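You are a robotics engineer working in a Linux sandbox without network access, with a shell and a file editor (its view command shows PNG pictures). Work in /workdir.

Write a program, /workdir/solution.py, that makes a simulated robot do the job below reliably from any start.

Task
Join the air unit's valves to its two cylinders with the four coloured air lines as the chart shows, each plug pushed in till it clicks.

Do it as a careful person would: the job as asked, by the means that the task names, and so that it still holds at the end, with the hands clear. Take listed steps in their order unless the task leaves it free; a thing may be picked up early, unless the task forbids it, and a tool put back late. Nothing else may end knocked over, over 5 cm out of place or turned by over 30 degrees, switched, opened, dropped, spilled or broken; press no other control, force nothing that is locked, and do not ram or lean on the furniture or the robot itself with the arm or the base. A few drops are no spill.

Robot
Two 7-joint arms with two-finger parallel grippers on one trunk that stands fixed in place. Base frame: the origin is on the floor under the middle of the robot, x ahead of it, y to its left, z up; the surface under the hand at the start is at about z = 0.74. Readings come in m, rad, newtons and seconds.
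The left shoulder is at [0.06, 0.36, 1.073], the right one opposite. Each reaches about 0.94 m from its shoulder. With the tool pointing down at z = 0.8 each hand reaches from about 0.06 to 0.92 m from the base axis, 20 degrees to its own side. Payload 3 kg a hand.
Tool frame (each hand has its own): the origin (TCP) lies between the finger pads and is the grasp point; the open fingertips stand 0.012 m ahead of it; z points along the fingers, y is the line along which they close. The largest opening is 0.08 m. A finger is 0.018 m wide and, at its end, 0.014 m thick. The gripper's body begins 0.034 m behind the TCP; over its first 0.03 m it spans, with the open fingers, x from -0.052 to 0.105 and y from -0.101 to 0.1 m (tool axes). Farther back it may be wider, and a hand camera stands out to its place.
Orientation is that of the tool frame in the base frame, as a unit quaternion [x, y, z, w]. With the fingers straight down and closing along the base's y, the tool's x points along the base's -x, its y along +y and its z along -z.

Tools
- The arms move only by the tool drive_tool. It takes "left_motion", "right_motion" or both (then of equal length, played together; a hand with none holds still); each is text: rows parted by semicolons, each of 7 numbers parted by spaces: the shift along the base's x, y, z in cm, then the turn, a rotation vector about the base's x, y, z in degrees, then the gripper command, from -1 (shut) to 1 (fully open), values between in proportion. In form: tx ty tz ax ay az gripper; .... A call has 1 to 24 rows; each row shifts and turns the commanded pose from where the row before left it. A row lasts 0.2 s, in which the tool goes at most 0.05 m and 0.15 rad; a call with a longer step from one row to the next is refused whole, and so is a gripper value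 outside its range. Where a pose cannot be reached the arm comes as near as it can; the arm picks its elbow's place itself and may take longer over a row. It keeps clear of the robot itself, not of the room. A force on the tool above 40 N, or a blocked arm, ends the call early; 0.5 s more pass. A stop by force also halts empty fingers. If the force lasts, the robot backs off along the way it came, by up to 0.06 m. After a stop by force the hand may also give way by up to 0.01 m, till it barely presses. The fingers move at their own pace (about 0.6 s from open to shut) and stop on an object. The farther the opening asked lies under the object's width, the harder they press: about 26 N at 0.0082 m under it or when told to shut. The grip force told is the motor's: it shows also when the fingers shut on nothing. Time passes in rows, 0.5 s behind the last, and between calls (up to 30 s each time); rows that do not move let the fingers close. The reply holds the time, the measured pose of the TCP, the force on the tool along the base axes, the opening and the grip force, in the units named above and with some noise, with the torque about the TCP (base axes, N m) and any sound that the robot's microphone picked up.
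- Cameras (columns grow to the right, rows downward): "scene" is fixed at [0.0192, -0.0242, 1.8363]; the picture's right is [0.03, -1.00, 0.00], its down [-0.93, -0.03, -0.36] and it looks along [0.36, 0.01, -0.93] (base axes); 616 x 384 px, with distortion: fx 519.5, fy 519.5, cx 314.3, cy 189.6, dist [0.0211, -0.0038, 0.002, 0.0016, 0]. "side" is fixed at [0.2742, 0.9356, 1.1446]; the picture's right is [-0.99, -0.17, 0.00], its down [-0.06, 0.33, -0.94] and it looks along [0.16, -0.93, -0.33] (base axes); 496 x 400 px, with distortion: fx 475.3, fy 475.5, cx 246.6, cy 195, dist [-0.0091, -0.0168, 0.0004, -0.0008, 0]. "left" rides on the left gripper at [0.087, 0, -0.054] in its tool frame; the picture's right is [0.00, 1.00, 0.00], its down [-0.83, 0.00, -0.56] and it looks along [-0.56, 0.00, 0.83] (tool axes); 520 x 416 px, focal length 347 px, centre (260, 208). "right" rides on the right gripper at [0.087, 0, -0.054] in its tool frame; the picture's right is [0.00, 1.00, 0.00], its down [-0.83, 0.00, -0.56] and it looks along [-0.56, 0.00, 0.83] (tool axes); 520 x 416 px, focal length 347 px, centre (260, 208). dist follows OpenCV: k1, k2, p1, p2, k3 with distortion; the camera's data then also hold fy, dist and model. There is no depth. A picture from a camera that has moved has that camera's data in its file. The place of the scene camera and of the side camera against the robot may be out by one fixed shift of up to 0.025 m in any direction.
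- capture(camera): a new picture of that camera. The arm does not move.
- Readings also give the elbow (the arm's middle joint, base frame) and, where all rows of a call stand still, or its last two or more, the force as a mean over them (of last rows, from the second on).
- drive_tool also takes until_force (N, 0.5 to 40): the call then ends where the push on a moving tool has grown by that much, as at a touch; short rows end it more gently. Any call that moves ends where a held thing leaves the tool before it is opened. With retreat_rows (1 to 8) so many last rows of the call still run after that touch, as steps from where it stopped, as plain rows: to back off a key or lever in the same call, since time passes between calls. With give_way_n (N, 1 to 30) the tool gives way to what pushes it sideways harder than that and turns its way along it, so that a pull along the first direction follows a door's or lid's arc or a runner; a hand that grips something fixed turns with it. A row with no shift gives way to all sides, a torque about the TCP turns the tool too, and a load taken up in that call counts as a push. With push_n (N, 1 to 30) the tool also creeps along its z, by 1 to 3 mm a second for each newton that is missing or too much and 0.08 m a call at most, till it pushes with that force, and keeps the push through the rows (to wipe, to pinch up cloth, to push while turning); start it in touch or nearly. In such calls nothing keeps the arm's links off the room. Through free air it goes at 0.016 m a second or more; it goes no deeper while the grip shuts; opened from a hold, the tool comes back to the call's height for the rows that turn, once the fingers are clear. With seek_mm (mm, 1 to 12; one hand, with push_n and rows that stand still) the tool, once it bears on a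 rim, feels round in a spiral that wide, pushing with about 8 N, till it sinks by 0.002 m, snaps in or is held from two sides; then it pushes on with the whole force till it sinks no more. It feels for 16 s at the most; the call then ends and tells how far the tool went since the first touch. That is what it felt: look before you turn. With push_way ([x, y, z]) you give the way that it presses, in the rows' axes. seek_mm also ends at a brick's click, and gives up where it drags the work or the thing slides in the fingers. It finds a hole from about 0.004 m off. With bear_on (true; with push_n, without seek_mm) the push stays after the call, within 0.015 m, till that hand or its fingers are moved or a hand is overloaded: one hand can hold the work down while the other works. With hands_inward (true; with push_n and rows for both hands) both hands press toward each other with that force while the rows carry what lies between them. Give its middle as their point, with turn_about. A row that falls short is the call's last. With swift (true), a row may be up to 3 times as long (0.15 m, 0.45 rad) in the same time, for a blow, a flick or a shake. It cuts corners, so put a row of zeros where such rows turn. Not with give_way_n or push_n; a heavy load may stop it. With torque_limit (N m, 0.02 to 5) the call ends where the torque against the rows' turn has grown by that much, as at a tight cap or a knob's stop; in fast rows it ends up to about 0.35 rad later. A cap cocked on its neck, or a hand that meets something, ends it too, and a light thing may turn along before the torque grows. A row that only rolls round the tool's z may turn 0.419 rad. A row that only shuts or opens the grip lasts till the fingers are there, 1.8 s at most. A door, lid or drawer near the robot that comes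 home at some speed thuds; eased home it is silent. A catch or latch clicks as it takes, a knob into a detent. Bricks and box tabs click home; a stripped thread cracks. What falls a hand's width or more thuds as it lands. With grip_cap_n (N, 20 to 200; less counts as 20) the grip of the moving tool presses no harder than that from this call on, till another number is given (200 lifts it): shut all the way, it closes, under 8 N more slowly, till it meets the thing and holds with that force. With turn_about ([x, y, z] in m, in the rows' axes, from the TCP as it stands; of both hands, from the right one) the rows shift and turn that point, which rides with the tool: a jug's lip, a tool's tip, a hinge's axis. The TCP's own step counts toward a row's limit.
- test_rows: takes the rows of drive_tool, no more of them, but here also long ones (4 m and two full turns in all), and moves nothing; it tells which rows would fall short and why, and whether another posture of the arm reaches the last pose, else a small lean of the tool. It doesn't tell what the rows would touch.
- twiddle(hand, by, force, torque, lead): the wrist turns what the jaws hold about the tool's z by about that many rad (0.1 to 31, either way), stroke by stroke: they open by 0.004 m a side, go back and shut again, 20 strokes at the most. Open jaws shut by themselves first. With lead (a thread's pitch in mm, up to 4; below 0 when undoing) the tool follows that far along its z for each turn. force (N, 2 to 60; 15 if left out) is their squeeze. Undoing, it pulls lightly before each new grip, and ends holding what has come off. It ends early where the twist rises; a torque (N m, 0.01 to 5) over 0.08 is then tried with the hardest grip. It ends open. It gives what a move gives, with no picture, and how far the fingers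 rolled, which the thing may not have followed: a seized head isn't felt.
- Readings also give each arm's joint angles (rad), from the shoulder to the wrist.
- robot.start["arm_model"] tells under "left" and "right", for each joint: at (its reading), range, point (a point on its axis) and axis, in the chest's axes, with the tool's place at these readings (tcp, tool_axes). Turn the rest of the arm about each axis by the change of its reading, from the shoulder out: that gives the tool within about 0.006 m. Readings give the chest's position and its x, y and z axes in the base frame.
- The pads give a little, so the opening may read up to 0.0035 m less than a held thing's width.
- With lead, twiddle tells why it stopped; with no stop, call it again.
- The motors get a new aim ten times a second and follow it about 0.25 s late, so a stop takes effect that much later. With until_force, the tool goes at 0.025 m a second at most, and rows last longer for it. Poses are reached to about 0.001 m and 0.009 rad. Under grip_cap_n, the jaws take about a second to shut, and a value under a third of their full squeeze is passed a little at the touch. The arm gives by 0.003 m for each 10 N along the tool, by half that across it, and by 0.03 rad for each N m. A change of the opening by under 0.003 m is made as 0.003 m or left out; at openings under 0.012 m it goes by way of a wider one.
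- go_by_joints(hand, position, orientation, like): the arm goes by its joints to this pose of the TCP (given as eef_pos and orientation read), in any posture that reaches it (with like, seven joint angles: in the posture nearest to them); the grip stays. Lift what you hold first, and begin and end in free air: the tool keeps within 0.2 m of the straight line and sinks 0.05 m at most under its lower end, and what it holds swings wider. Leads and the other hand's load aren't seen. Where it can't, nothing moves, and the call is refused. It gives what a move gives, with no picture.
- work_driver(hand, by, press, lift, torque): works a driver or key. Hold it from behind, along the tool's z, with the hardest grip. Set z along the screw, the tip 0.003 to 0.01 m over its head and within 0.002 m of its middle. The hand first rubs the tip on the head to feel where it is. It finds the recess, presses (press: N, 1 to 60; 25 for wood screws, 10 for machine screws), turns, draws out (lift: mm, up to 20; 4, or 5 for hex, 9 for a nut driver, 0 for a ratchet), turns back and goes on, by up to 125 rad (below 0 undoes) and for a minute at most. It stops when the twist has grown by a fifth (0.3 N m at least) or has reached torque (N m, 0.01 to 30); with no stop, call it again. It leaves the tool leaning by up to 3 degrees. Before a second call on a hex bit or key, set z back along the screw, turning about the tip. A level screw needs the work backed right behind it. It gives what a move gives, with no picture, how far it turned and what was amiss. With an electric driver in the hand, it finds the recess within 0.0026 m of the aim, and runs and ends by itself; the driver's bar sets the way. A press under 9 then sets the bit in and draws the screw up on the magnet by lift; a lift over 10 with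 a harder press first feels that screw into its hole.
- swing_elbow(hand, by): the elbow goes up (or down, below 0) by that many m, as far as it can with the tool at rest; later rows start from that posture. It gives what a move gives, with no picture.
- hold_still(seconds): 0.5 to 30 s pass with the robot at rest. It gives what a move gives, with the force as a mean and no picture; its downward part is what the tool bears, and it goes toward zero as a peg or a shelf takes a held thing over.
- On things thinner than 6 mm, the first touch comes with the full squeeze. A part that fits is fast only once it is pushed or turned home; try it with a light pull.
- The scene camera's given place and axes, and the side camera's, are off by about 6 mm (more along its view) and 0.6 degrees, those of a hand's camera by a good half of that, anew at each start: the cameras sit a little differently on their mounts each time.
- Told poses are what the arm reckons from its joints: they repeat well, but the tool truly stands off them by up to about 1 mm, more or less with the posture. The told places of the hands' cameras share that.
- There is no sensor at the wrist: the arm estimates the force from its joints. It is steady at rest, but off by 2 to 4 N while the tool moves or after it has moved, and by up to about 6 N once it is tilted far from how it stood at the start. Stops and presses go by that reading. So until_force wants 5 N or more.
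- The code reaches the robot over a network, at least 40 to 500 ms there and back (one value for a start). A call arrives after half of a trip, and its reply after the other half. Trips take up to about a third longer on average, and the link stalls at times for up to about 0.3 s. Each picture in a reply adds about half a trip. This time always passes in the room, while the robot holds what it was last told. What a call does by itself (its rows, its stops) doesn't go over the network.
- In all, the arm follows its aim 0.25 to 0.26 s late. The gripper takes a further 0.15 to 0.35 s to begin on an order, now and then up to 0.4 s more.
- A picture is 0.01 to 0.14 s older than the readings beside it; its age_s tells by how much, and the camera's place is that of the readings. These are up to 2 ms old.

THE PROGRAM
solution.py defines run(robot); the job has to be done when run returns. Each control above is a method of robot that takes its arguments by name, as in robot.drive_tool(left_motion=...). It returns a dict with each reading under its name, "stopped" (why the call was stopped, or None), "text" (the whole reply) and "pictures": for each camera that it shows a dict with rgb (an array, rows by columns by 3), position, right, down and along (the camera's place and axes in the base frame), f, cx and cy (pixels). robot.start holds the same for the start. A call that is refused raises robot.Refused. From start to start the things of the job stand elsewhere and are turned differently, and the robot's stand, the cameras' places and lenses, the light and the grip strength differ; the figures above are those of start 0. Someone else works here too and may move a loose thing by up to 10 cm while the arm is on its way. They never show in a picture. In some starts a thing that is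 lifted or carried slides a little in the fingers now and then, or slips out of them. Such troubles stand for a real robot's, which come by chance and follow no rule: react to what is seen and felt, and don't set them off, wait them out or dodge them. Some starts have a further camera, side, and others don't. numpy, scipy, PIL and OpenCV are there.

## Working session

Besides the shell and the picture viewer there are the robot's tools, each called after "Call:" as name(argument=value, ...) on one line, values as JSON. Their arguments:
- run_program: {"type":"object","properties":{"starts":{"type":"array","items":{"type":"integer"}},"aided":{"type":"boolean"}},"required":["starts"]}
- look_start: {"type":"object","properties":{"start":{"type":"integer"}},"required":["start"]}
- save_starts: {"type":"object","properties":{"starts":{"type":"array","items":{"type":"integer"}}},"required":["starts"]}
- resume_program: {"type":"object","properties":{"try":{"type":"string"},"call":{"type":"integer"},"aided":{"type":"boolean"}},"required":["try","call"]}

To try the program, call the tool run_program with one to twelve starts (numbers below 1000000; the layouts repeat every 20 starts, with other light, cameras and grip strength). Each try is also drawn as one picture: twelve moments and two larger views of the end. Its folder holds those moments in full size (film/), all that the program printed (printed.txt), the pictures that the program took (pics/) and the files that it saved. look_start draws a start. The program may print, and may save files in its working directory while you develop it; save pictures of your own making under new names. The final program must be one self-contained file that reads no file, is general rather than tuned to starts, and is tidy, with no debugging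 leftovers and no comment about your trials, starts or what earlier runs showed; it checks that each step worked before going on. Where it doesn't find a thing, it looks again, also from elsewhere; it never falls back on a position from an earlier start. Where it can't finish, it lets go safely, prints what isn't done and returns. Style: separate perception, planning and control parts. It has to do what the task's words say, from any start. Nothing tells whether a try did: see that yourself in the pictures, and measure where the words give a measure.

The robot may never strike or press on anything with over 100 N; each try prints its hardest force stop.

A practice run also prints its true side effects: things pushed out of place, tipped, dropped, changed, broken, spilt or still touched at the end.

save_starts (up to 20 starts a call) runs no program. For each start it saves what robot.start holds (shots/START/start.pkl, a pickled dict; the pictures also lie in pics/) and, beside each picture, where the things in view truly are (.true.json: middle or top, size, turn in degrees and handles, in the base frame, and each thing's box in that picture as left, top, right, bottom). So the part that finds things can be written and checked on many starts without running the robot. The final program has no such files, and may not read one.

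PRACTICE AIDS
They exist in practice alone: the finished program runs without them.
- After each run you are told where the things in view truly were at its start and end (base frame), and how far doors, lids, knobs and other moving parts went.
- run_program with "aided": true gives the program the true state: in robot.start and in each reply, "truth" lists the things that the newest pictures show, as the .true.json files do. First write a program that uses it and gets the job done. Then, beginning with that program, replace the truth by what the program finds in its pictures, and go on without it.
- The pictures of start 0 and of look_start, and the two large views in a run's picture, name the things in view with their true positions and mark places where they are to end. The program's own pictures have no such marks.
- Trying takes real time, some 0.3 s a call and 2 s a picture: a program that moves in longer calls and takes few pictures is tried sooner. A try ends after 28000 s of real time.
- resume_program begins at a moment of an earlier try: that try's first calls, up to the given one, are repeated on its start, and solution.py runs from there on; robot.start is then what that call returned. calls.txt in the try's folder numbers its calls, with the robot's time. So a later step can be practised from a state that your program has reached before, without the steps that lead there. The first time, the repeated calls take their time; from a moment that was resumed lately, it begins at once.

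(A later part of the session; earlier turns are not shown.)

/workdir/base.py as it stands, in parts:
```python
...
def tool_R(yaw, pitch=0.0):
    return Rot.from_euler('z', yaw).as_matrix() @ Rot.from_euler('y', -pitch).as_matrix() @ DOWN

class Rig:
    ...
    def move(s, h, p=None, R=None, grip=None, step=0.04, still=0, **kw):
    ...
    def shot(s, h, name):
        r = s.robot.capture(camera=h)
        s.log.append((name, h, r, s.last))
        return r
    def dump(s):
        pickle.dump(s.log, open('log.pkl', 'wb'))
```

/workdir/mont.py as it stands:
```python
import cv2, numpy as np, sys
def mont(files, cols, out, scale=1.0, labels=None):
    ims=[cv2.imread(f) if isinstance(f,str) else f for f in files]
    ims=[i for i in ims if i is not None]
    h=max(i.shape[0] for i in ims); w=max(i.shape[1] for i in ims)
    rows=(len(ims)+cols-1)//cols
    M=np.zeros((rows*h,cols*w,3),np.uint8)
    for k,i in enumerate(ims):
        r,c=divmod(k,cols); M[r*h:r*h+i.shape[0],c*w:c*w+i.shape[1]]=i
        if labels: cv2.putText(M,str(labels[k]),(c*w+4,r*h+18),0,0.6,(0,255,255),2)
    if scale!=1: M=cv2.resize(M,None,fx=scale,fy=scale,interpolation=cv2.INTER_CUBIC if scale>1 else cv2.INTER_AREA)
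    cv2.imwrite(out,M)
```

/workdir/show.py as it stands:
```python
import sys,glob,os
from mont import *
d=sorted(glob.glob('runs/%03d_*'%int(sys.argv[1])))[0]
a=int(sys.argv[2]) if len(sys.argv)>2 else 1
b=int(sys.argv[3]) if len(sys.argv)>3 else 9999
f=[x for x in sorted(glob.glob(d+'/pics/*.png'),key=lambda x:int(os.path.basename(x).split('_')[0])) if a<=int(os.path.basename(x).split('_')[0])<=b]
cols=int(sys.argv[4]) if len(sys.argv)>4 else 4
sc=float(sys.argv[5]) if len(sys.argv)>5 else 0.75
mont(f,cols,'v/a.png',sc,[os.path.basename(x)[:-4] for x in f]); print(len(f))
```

View /workdir/v/a.png

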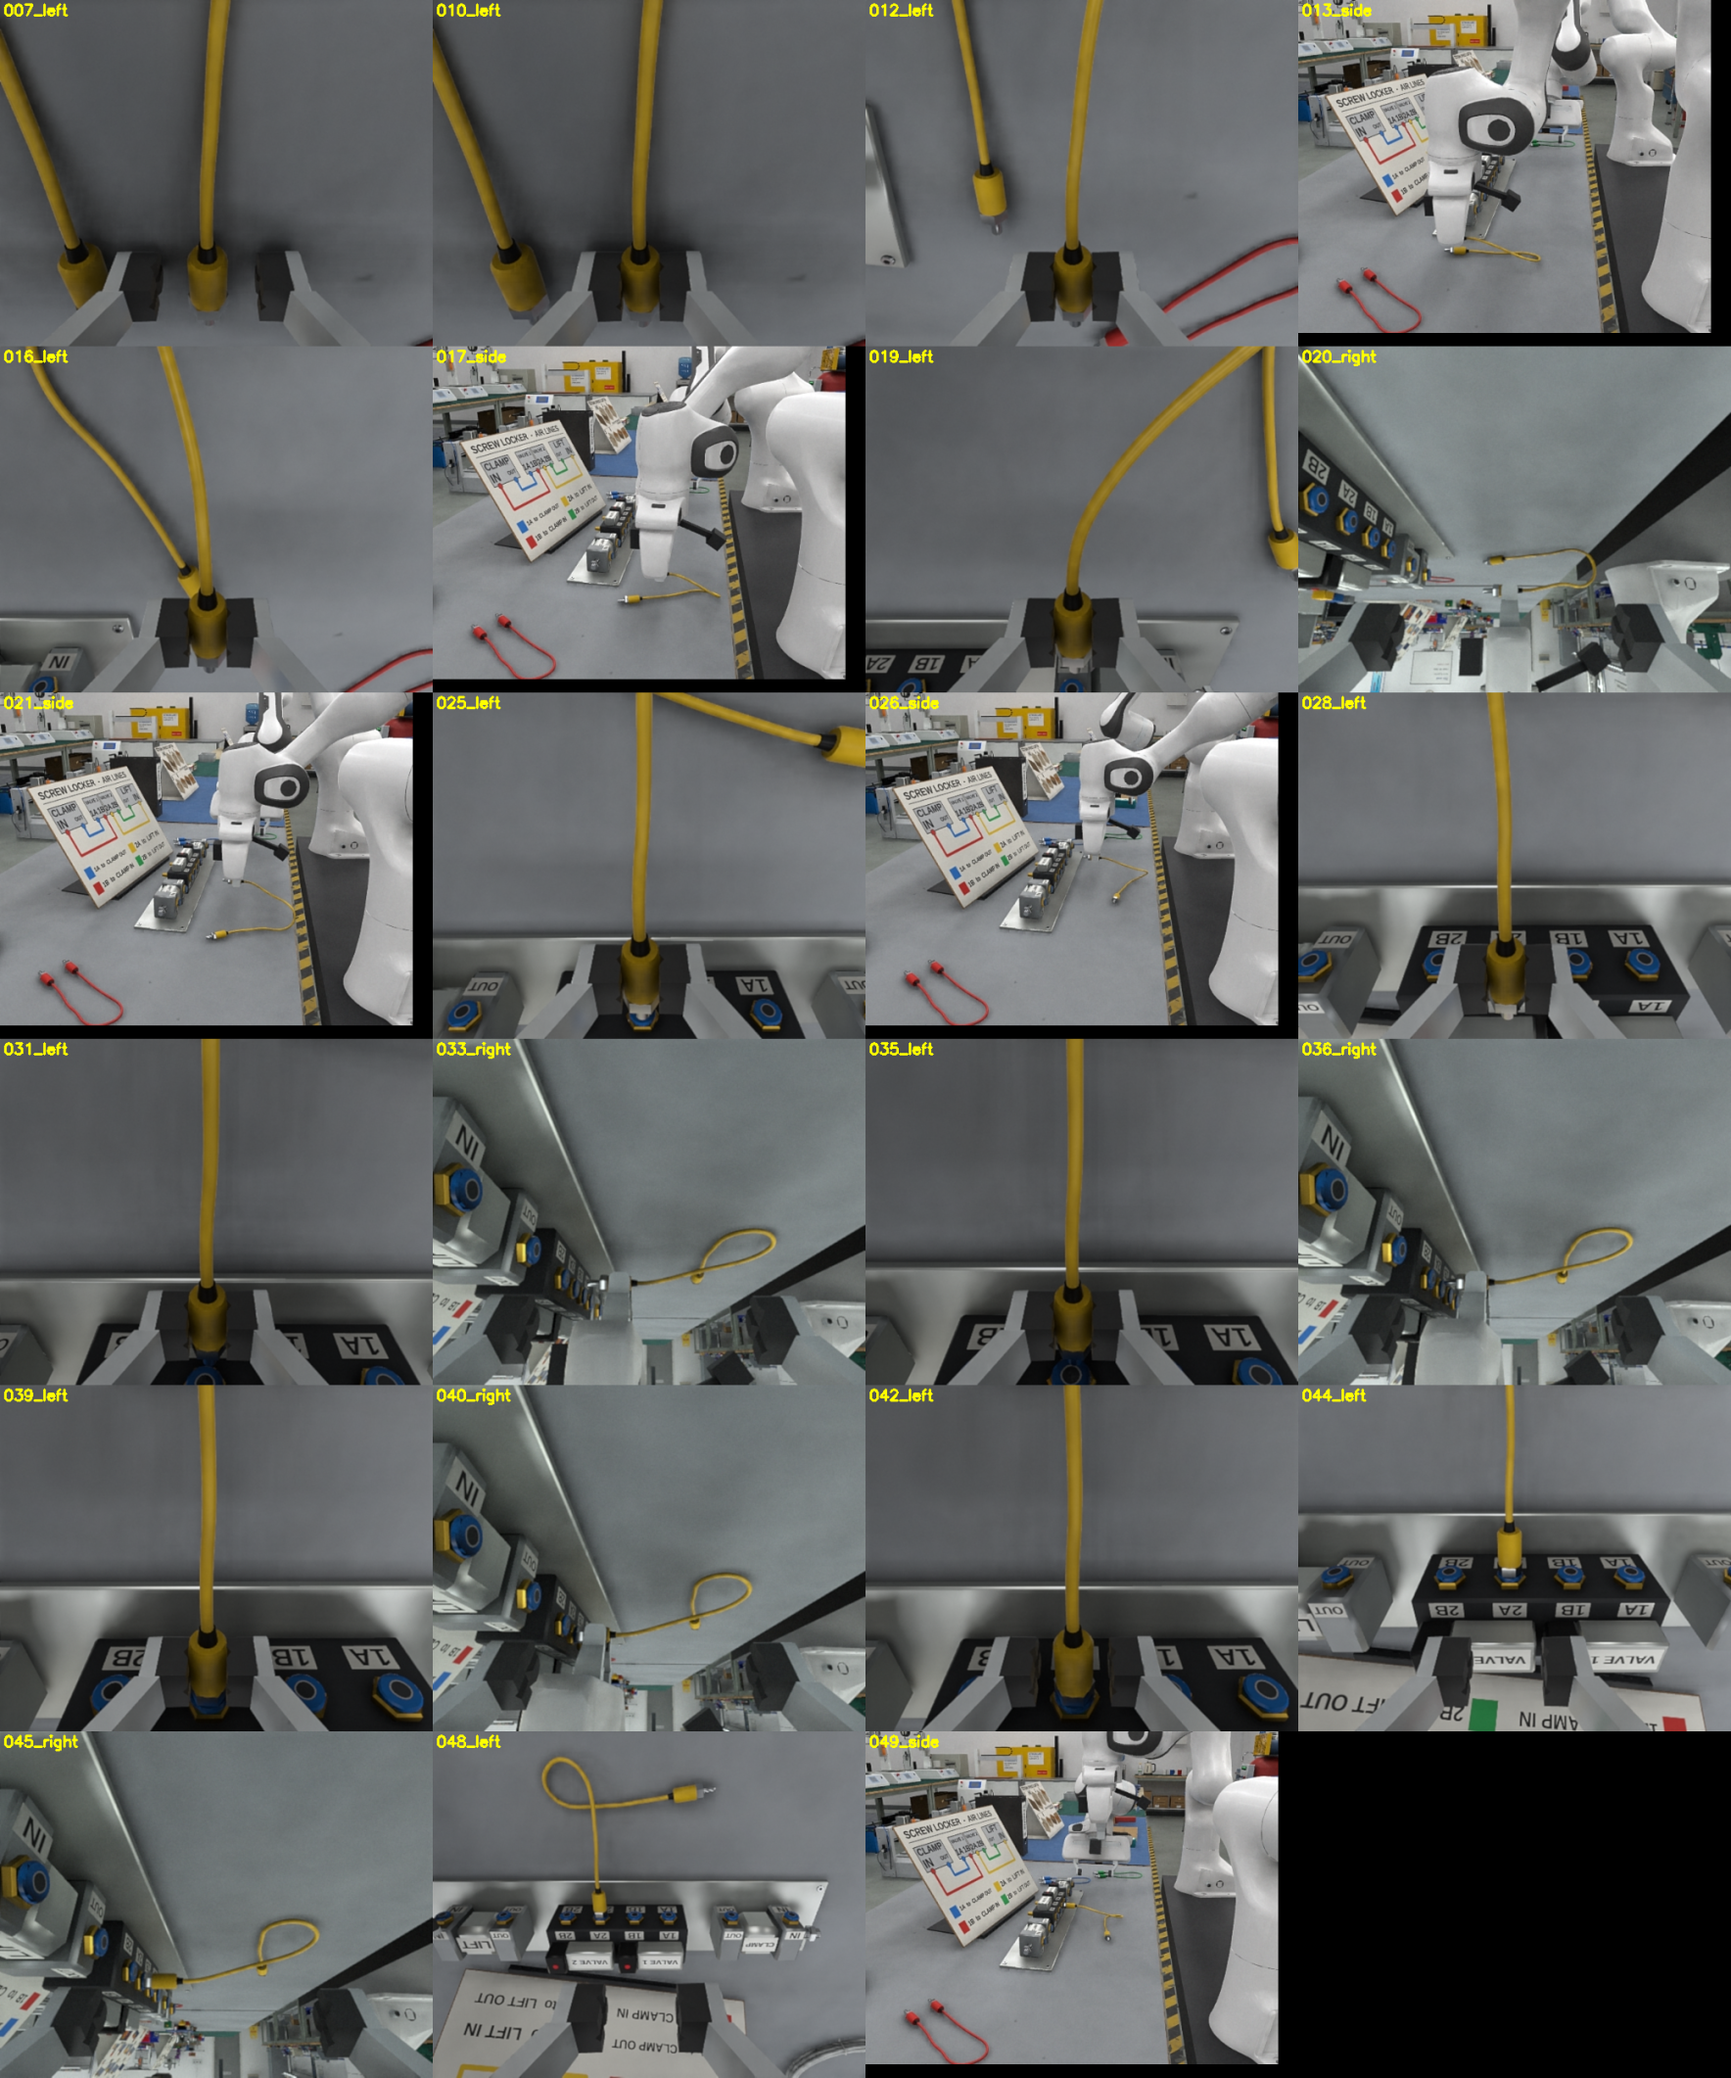

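```bash
cd /workdir; python3 -c "
from mont import *
d='runs/005_start0/pics/'
z=lambda f,a,b,c,e,s: cv2.resize(cv2.imread(f)[a:b,c:e],None,fx=s,fy=s,interpolation=cv2.INTER_CUBIC)
g=lambda i:(255*(i/255.)**0.7).astype(np.uint8)
mont([g(z(d+'012_left.png',270,416,150,350,4.5)),g(z(d+'028_left.png',270,416,150,350,4.5)),g(z(d+'007_left.png',270,416,130,370,3.75)),g(z(d+'042_left.png',270,416,150,350,4.5)),z(d+'021_side.png',130,260,190,370,5),z(d+'020_right.png',260,416,160,400,3.75)],2,'v/c.png')
"
```

```text
(no output)
```

View /workdir/v/c.png

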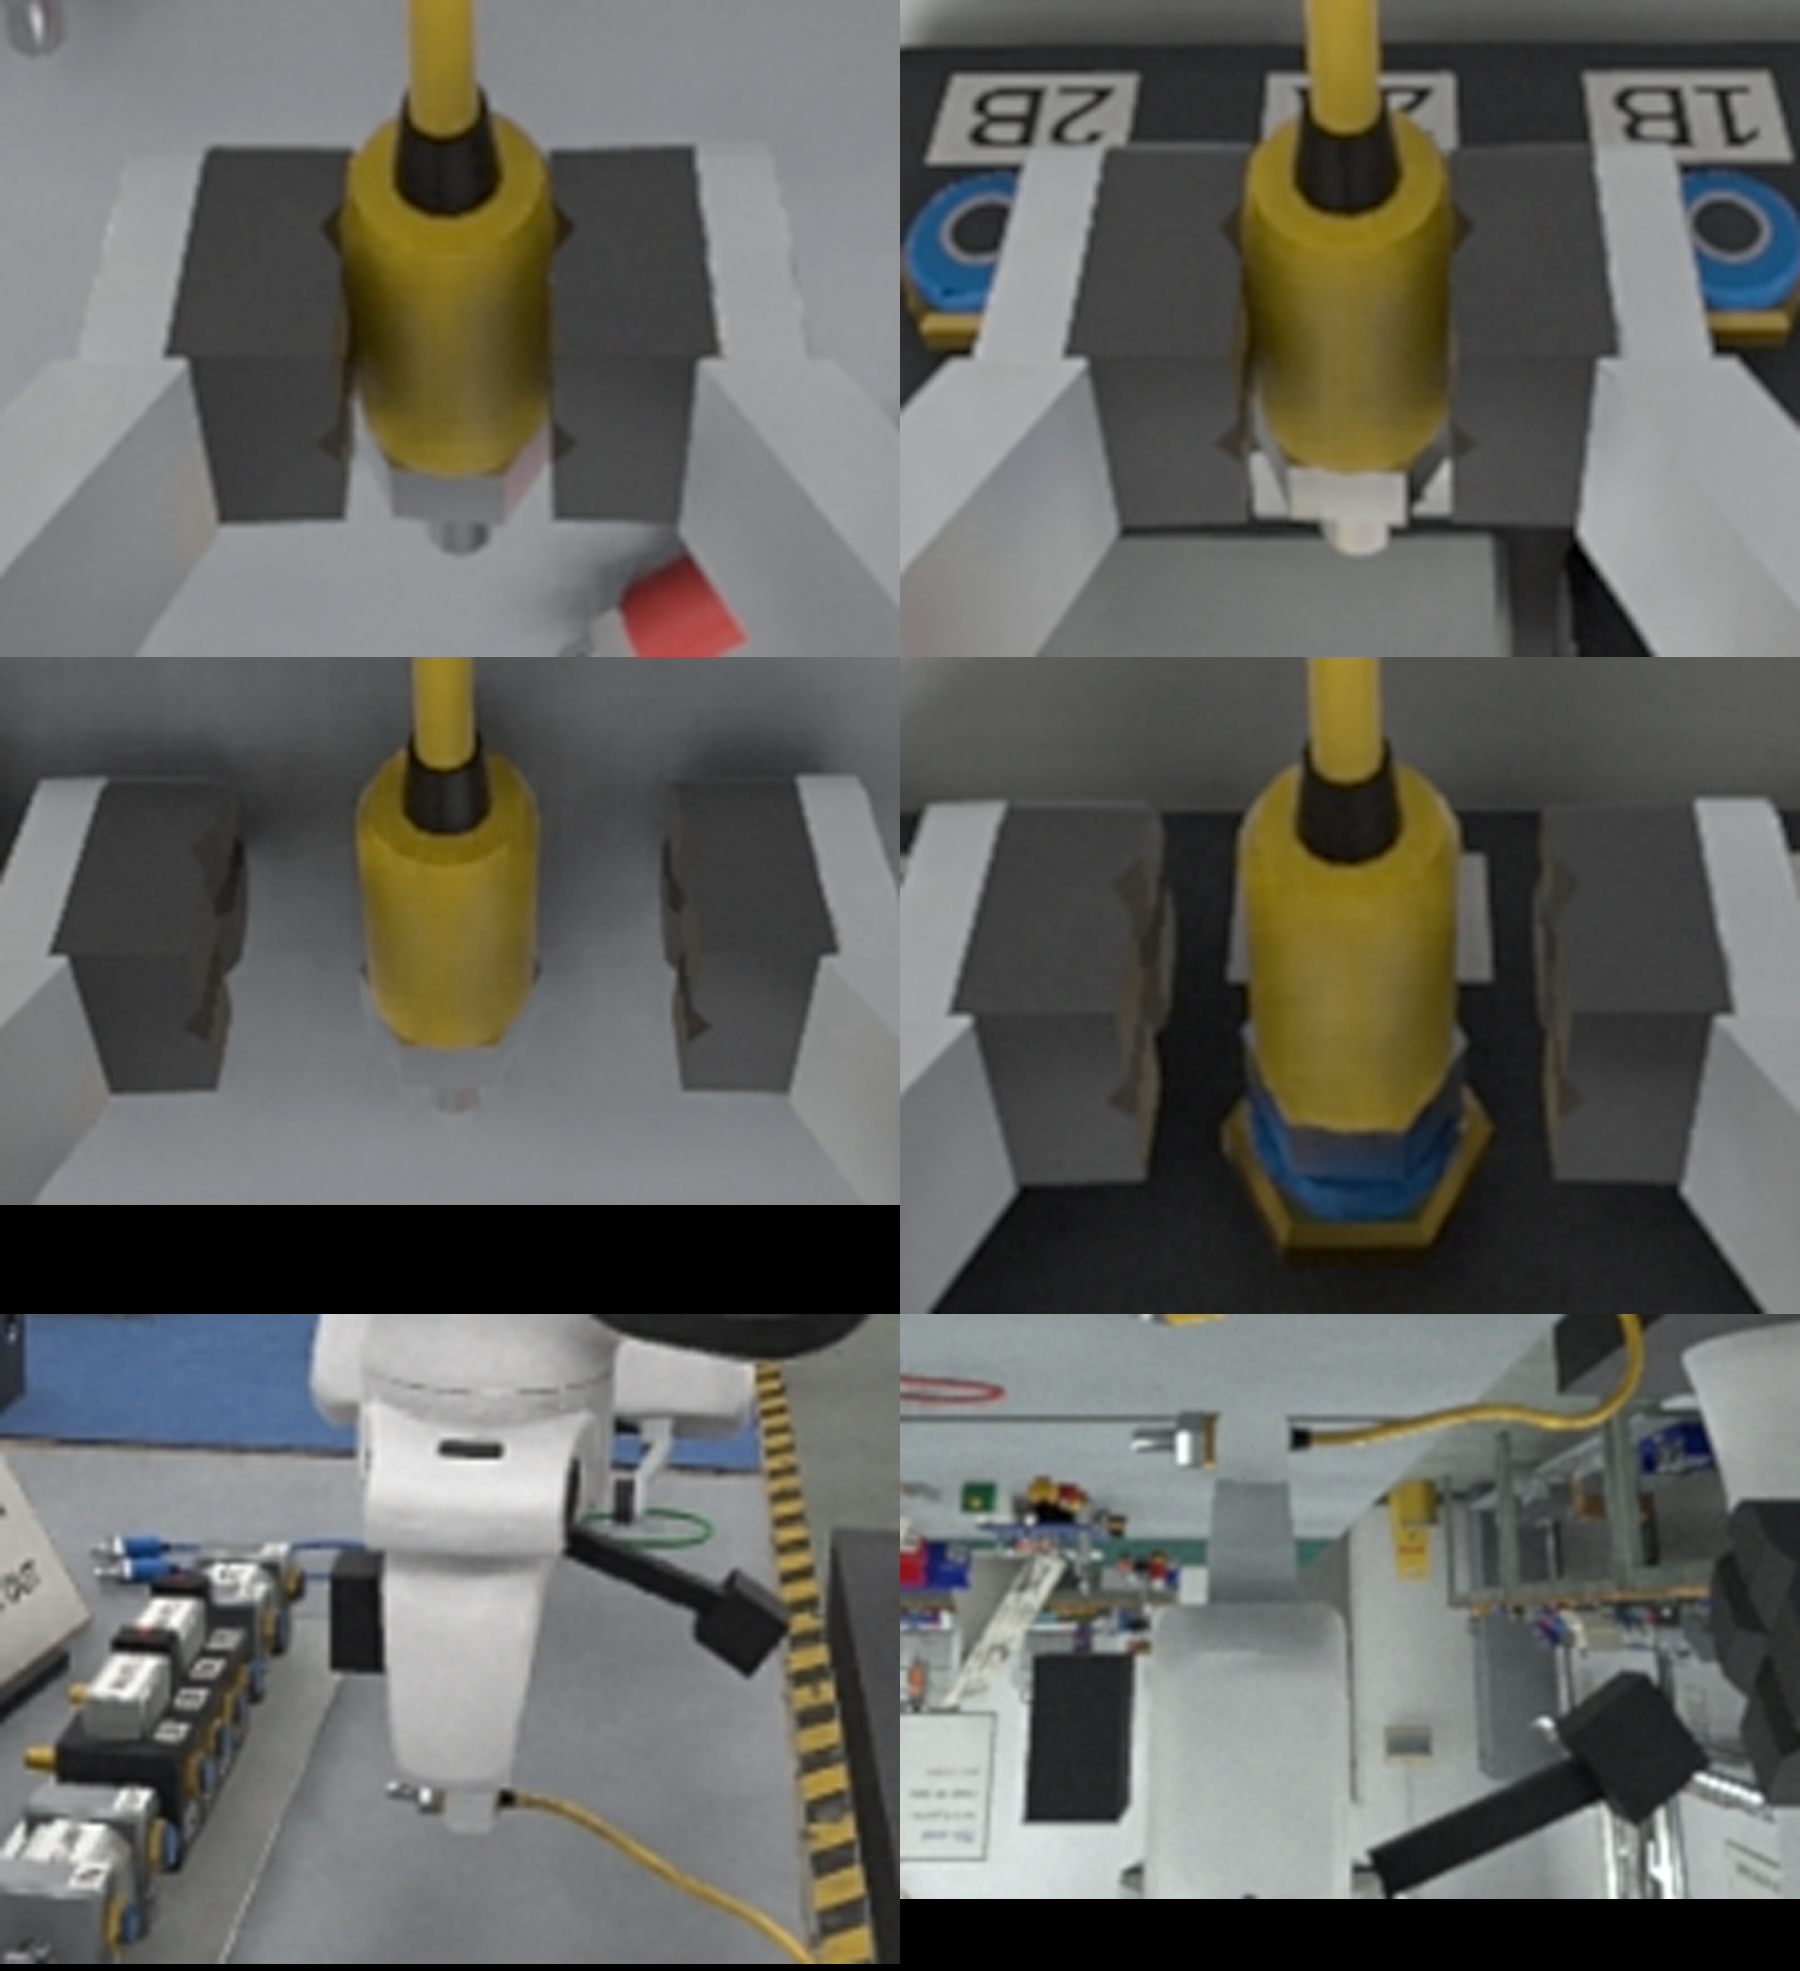

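```bash
cd /workdir; cat > exp4.py <<'E'
def g_of(w): return w/0.04-1
def run(robot):
    g = Rig(robot)
    def tr(r):
        print('   TRUTH', [(t['centre'], t['yaw'], t['tilt']) for t in r['truth'] if t['name']=='yellow tube plug'])
    g.move('right', [0.40, -0.45, 1.0], tool_R(0))
    c = np.array([0.453, 0.338, 0.747]); yaw = np.radians(10); a = np.array([np.cos(yaw), np.sin(yaw), 0])
    b = c - 0.0065*a
    g.move('left', b + [0,0,0.02], tool_R(yaw), grip=g_of(0.035))
    g.move('left', b + [0,0,0.0065], tool_R(yaw), still=1, until_force=10)
    g.move('left', grip=-1, still=3)
    for z in (0.86, 0.92, 0.98, 1.04):
        tr(g.move('left', [b[0], b[1], z], tool_R(0), step=0.02)); tr(g.shot('side', 's'))
    tr(g.move('left', [0.36, -0.10, 1.04], tool_R(0), step=0.03)); tr(g.shot('side', 's')); g.shot('left', 's')
    for z in (0.95, 0.90, 0.85, 0.79):
        tr(g.move('left', [0.36, -0.10, z], tool_R(0), step=0.02)); tr(g.shot('side', 's'))
    for y in (-0.05, 0, 0.05, 0.1, 0.15):
        tr(g.move('left', [0.36, y, 0.79], tool_R(0), step=0.02)); tr(g.shot('scene', 's'))
    tr(g.move('left', [0.405, 0.15, 0.79], tool_R(0), step=0.02)); tr(g.shot('scene', 's')); g.shot('side', 's')
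    g.dump()
E
cat base.py exp4.py > solution.py
```

```text
(no output)
```

Call:
run_program(starts=[0], aided=true)

```text
start 0: the program ran to its end; ended at 34 s after 36 calls; force stops 0; side effects: au yellow a is still touched; picture: runs/006_start0/film.png
truly, at the start (base frame, m): blue air line middle [0.473, -0.372, 0.743]; blue tube plug middle [0.556, -0.321, 0.747], turned -71.0 degrees; blue tube plug middle [0.57, -0.362, 0.747], turned -71.0 degrees; red air line middle [0.525, 0.463, 0.743]; red tube plug middle [0.617, 0.428, 0.747], turned -124.0 degrees; red tube plug middle [0.592, 0.392, 0.747], turned -124.0 degrees; yellow air line middle [0.363, 0.3, 0.743]; yellow tube plug middle [0.453, 0.338, 0.747], turned -80.0 degrees; yellow tube plug middle [0.461, 0.295, 0.747], turned -80.0 degrees; green air line middle [0.295, -0.468, 0.743]; green tube plug middle [0.381, -0.423, 0.747], turned -75.0 degrees; green tube plug middle [0.392, -0.465, 0.747], turned -75.0 degrees; air line chart middle [0.668, -0.044, 0.875], turned -100.0 degrees; levelling foot middle [0.858, -0.421, 0.775], turned -87.0 degrees; tied tube coil middle [0.85, 0.41, 0.751], turned -160.0 degrees
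truly, at the end (base frame, m): blue air line middle [0.473, -0.372, 0.743]; blue tube plug middle [0.556, -0.321, 0.747], turned -71.0 degrees; blue tube plug middle [0.57, -0.362, 0.747], turned -71.0 degrees; red air line middle [0.525, 0.463, 0.743]; red tube plug middle [0.617, 0.428, 0.747], turned -124.0 degrees; red tube plug middle [0.592, 0.392, 0.747], turned -124.0 degrees; yellow air line middle [0.306, 0.092, 0.754]; yellow tube plug middle [0.411, 0.151, 0.783], turned -90.0 degrees; yellow tube plug middle [0.352, -0.032, 0.747], turned -145.0 degrees; green air line middle [0.295, -0.468, 0.743]; green tube plug middle [0.381, -0.423, 0.747], turned -75.0 degrees; green tube plug middle [0.392, -0.465, 0.747], turned -75.0 degrees; air line chart middle [0.668, -0.044, 0.875], turned -100.0 degrees
, 0.756], -177.0, 53)]
move left aim [ 0.36 -0.1   0.9 ] at [ 0.36   -0.0999  0.8999] F [0.3 0.2 0.4] open 0.013 26.1 None [] t 21.6
   TRUTH [([0.366, -0.1, 0.893], -90.0, 91), ([0.383, -0.033, 0.748], -65.0, 85)]
   TRUTH [([0.366, -0.1, 0.893], -90.0, 91), ([0.388, -0.034, 0.748], -62.0, 84)]
move left aim [ 0.36 -0.1   0.85] at [ 0.3596 -0.1004  0.85  ] F [0.8 0.1 2.5] open 0.013 26.3 None [] t 22.9
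   TRUTH [([0.366, -0.1, 0.843], -90.0, 91), ([0.369, -0.081, 0.747], -64.0, 87)]
   TRUTH [([0.366, -0.1, 0.843], -90.0, 91), ([0.369, -0.081, 0.747], -64.0, 87)]
move left aim [ 0.36 -0.1   0.79] at [ 0.3606 -0.1     0.7906] F [ 1.9 -0.7  1.9] open 0.013 25.9 None [] t 24.6
   TRUTH [([0.367, -0.1, 0.784], -90.0, 90), ([0.37, -0.082, 0.747], -66.0, 90)]
   TRUTH [([0.367, -0.1, 0.784], -90.0, 90), ([0.37, -0.082, 0.747], -66.0, 90)]
move left aim [ 0.36 -0.05  0.79] at [ 0.3603 -0.0495  0.7896] F [ 0.9 -0.5  0.8] open 0.013 26.1 None [] t 26.0
   TRUTH [([0.366, -0.049, 0.783], -90.0, 91), ([0.371, -0.082, 0.747], -70.0, 90)]
   TRUTH [([0.366, -0.049, 0.783], -90.0, 91), ([0.371, -0.082, 0.747], -70.0, 90)]
move left aim [0.36 0.   0.79] at [ 3.597e-01 -5.000e-04  7.901e-01] F [ 0.9 -0.9  1.3] open 0.013 26.2 None [] t 27.6
   TRUTH [([0.366, 0.0, 0.784], -90.0, 91), ([0.375, -0.082, 0.747], -92.0, 90)]
   TRUTH [([0.366, 0.0, 0.784], -90.0, 91), ([0.375, -0.082, 0.747], -92.0, 90)]
move left aim [0.36 0.05 0.79] at [0.3601 0.0504 0.7903] F [ 0.1 -0.6  2.8] open 0.013 26.4 None [] t 29.0
   TRUTH [([0.366, 0.05, 0.784], -90.0, 91), ([0.375, -0.081, 0.747], -111.0, 90)]
   TRUTH [([0.366, 0.051, 0.784], -90.0, 91), ([0.375, -0.081, 0.747], -111.0, 90)]
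move left aim [0.36 0.1  0.79] at [0.3604 0.0993 0.7897] F [0.  0.1 1.6] open 0.013 25.7 None [] t 30.4
   TRUTH [([0.366, 0.099, 0.783], -90.0, 91), ([0.369, -0.071, 0.747], -130.0, 90)]
   TRUTH [([0.366, 0.1, 0.783], -90.0, 91), ([0.369, -0.071, 0.747], -130.0, 90)]
move left aim [0.36 0.15 0.79] at [0.3593 0.1501 0.7899] F [1.8 0.8 1.4] open 0.013 25.7 None [] t 31.8
   TRUTH [([0.365, 0.15, 0.783], -90.0, 91), ([0.353, -0.034, 0.747], -139.0, 90)]
   TRUTH [([0.365, 0.15, 0.783], -90.0, 91), ([0.353, -0.034, 0.747], -139.0, 90)]
move left aim [0.405 0.15  0.79 ] at [0.4055 0.1507 0.7906] F [ 0.1 -0.5  1.1] open 0.013 26.1 None [] t 33.3
   TRUTH [([0.411, 0.151, 0.784], -90.0, 91), ([0.352, -0.032, 0.747], -145.0, 90)]
   TRUTH [([0.411, 0.151, 0.783], -90.0, 91), ([0.352, -0.032, 0.747], -145.0, 90)]
```

```bash
cd /workdir; head -28 runs/006_start0/printed.txt; python3 show.py 6 1 999 4 0.8
```

```text
move right aim [ 0.4  -0.45  1.  ] at [ 0.3993 -0.4493  0.9996] F [1.4 2.3 1.8] open 0.08 0.1 None [] t 2.0
move left aim [0.4466 0.3369 0.767 ] at [0.4453 0.3362 0.7665] F [-0.2 -0.4  1.8] open 0.0348 0.0 None [] t 4.4
move left aim [0.4466 0.3369 0.7535] at [0.4475 0.3377 0.7538] F [-0.5  0.6  0.9] open 0.0348 0.1 None [] t 5.8
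move left aim None at [0.4474 0.3377 0.7537] F [-0.3  0.7  0.8] open 0.0128 25.7 None [] t 7.6
move left aim [0.4466 0.3369 0.86  ] at [0.4465 0.337  0.8604] F [1.  0.8 0.5] open 0.0128 25.7 None [] t 9.4
   TRUTH [([0.452, 0.337, 0.854], -90.0, 90), ([0.463, 0.291, 0.747], -95.0, 90)]
   TRUTH [([0.452, 0.336, 0.854], -90.0, 90), ([0.463, 0.291, 0.747], -95.0, 90)]
move left aim [0.4466 0.3369 0.92  ] at [0.4468 0.3368 0.9204] F [ 0.2 -2.6  0.1] open 0.0128 25.6 None [] t 10.8
   TRUTH [([0.453, 0.337, 0.913], -90.0, 90), ([0.467, 0.286, 0.747], -105.0, 87)]
   TRUTH [([0.453, 0.337, 0.913], -90.0, 90), ([0.468, 0.286, 0.749], -119.0, 78)]
move left aim [0.4466 0.3369 0.98  ] at [0.4465 0.3367 0.9805] F [ 1.  -0.9  1.4] open 0.0128 25.5 None [] t 12.3
   TRUTH [([0.453, 0.337, 0.974], -90.0, 90), ([0.457, 0.298, 0.751], 137.0, 67)]
   TRUTH [([0.453, 0.337, 0.973], -90.0, 90), ([0.454, 0.301, 0.753], 142.0, 61)]
move left aim [0.4466 0.3369 1.04  ] at [0.4469 0.337  1.0391] F [ 0.1 -1.4  1.7] open 0.0128 25.8 None [] t 13.9
   TRUTH [([0.453, 0.337, 1.032], -90.0, 90), ([0.405, 0.304, 0.762], 123.0, 27)]
   TRUTH [([0.453, 0.337, 1.032], -90.0, 90), ([0.396, 0.307, 0.762], 126.0, 24)]
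move left aim [ 0.36 -0.1   1.04] at [ 0.3594 -0.0999  1.0404] F [ 0.9 -0.9  1. ] open 0.013 26.1 None [] t 17.9
   TRUTH [([0.366, -0.099, 1.034], -90.0, 91), ([0.293, -0.069, 0.763], 139.0, 19)]
   TRUTH [([0.366, -0.1, 1.034], -90.0, 91), ([0.293, -0.07, 0.763], 139.0, 20)]
move left aim [ 0.36 -0.1   0.95] at [ 0.3597 -0.099   0.9499] F [ 0.2 -0.6  3.3] open 0.013 26.2 None [] t 20.1
   TRUTH [([0.366, -0.099, 0.943], -90.0, 91), ([0.287, -0.078, 0.756], -177.0, 54)]
   TRUTH [([0.366, -0.099, 0.943], -90.0, 91), ([0.287, -0.078, 0.756], -177.0, 53)]
move left aim [ 0.36 -0.1   0.9 ] at [ 0.36   -0.0999  0.8999] F [0.3 0.2 0.4] open 0.013 26.1 None [] t 21.6
   TRUTH [([0.366, -0.1, 0.893], -90.0, 91), ([0.383, -0.033, 0.748], -65.0, 85)]
   TRUTH [([0.366, -0.1, 0.893], -90.0, 91), ([0.388, -0.034, 0.748], -62.0, 84)]
move left aim [ 0.36 -0.1   0.85] at [ 0.3596 -0.1004  0.85  ] F [0.8 0.1 2.5] open 0.013 26.3 None [] t 22.9
   TRUTH [([0.366, -0.1, 0.843], -90.0, 91), ([0.369, -0.081, 0.747], -64.0, 87)]
   TRUTH [([0.366, -0.1, 0.843], -90.0, 91), ([0.369, -0.081, 0.747], -64.0, 87)]
17
```

View /workdir/v/a.png

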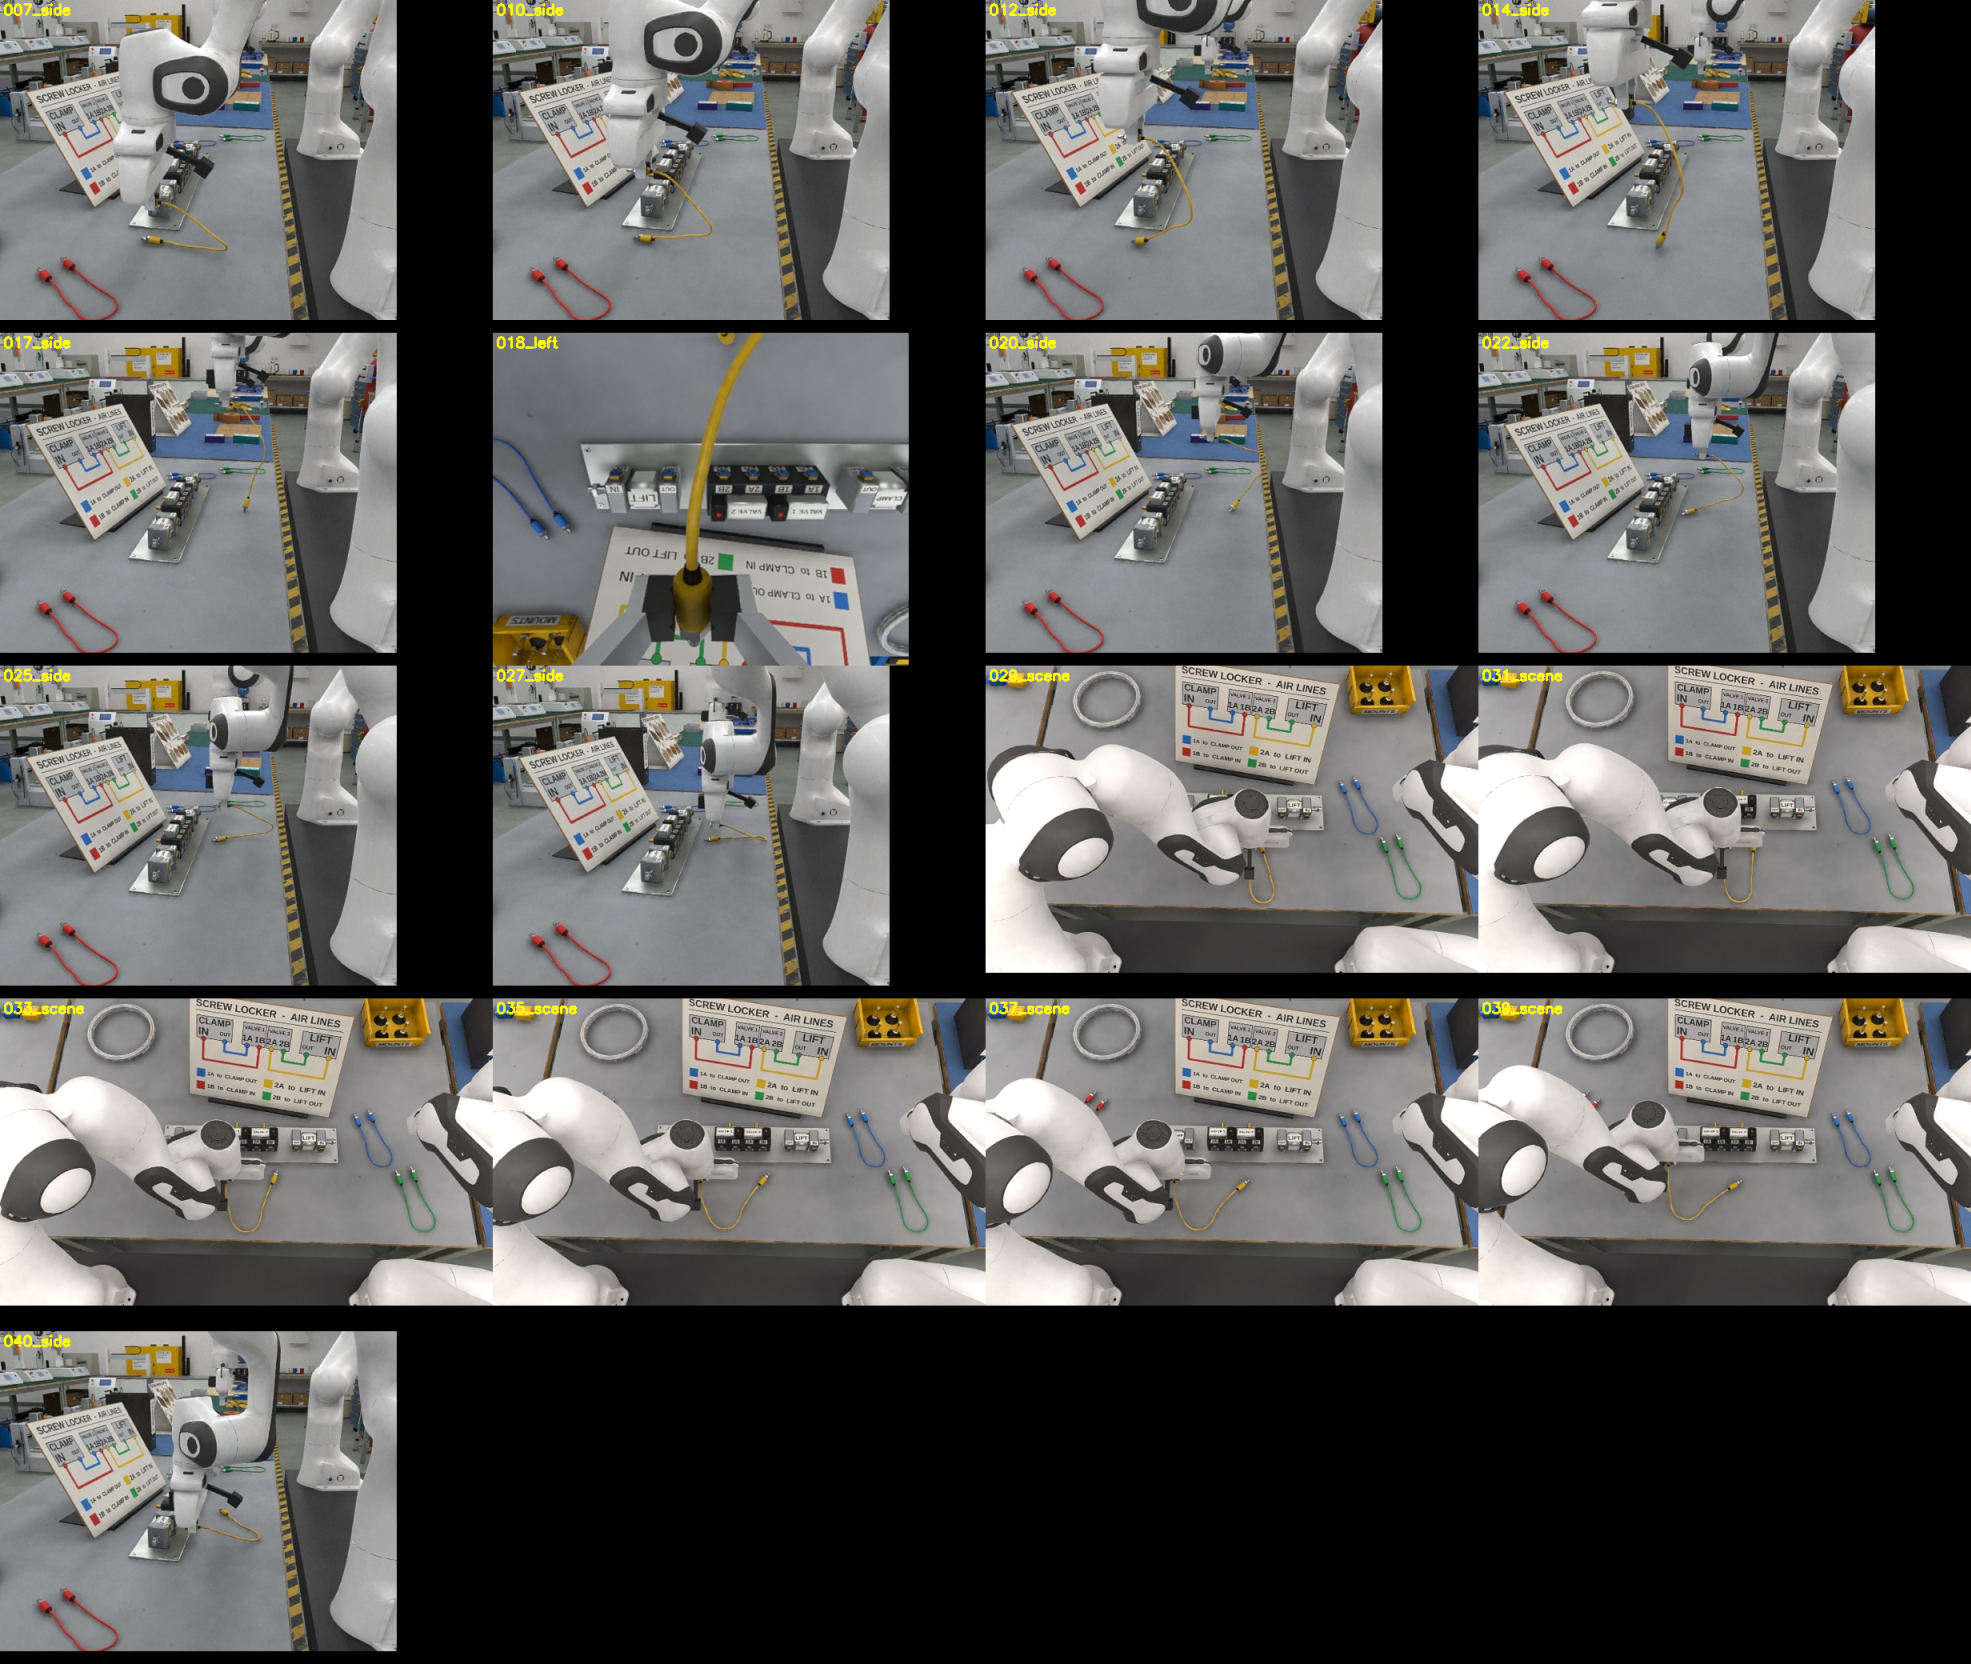

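```bash
cd /workdir; python3 -c "
from mont import *
import pickle
ims=[];lab=[]
for s in range(20):
    d=pickle.load(open(f'shots/{s}/start.pkl','rb'))
    for h in ('left','right'):
        ims.append(d['pictures'][h]['rgb'][270:,:,::-1].copy()); lab.append(f'{s}{h[0]} f={d[\"pictures\"][h][\"f\"]}')
mont(ims,4,'v/a.png',0.95,lab)
im=cv2.imread('runs/003_start0/pics/038_left.png')
g=lambda i:(255*(i/255.)**0.7).astype(np.uint8)
mont([g(cv2.resize(im[290:410,20:150],None,fx=7,fy=7,interpolation=cv2.INTER_CUBIC)),g(cv2.resize(im[290:410,360:490],None,fx=7,fy=7,interpolation=cv2.INTER_CUBIC))],2,'v/c.png')
"
```

```text
(no output)
```

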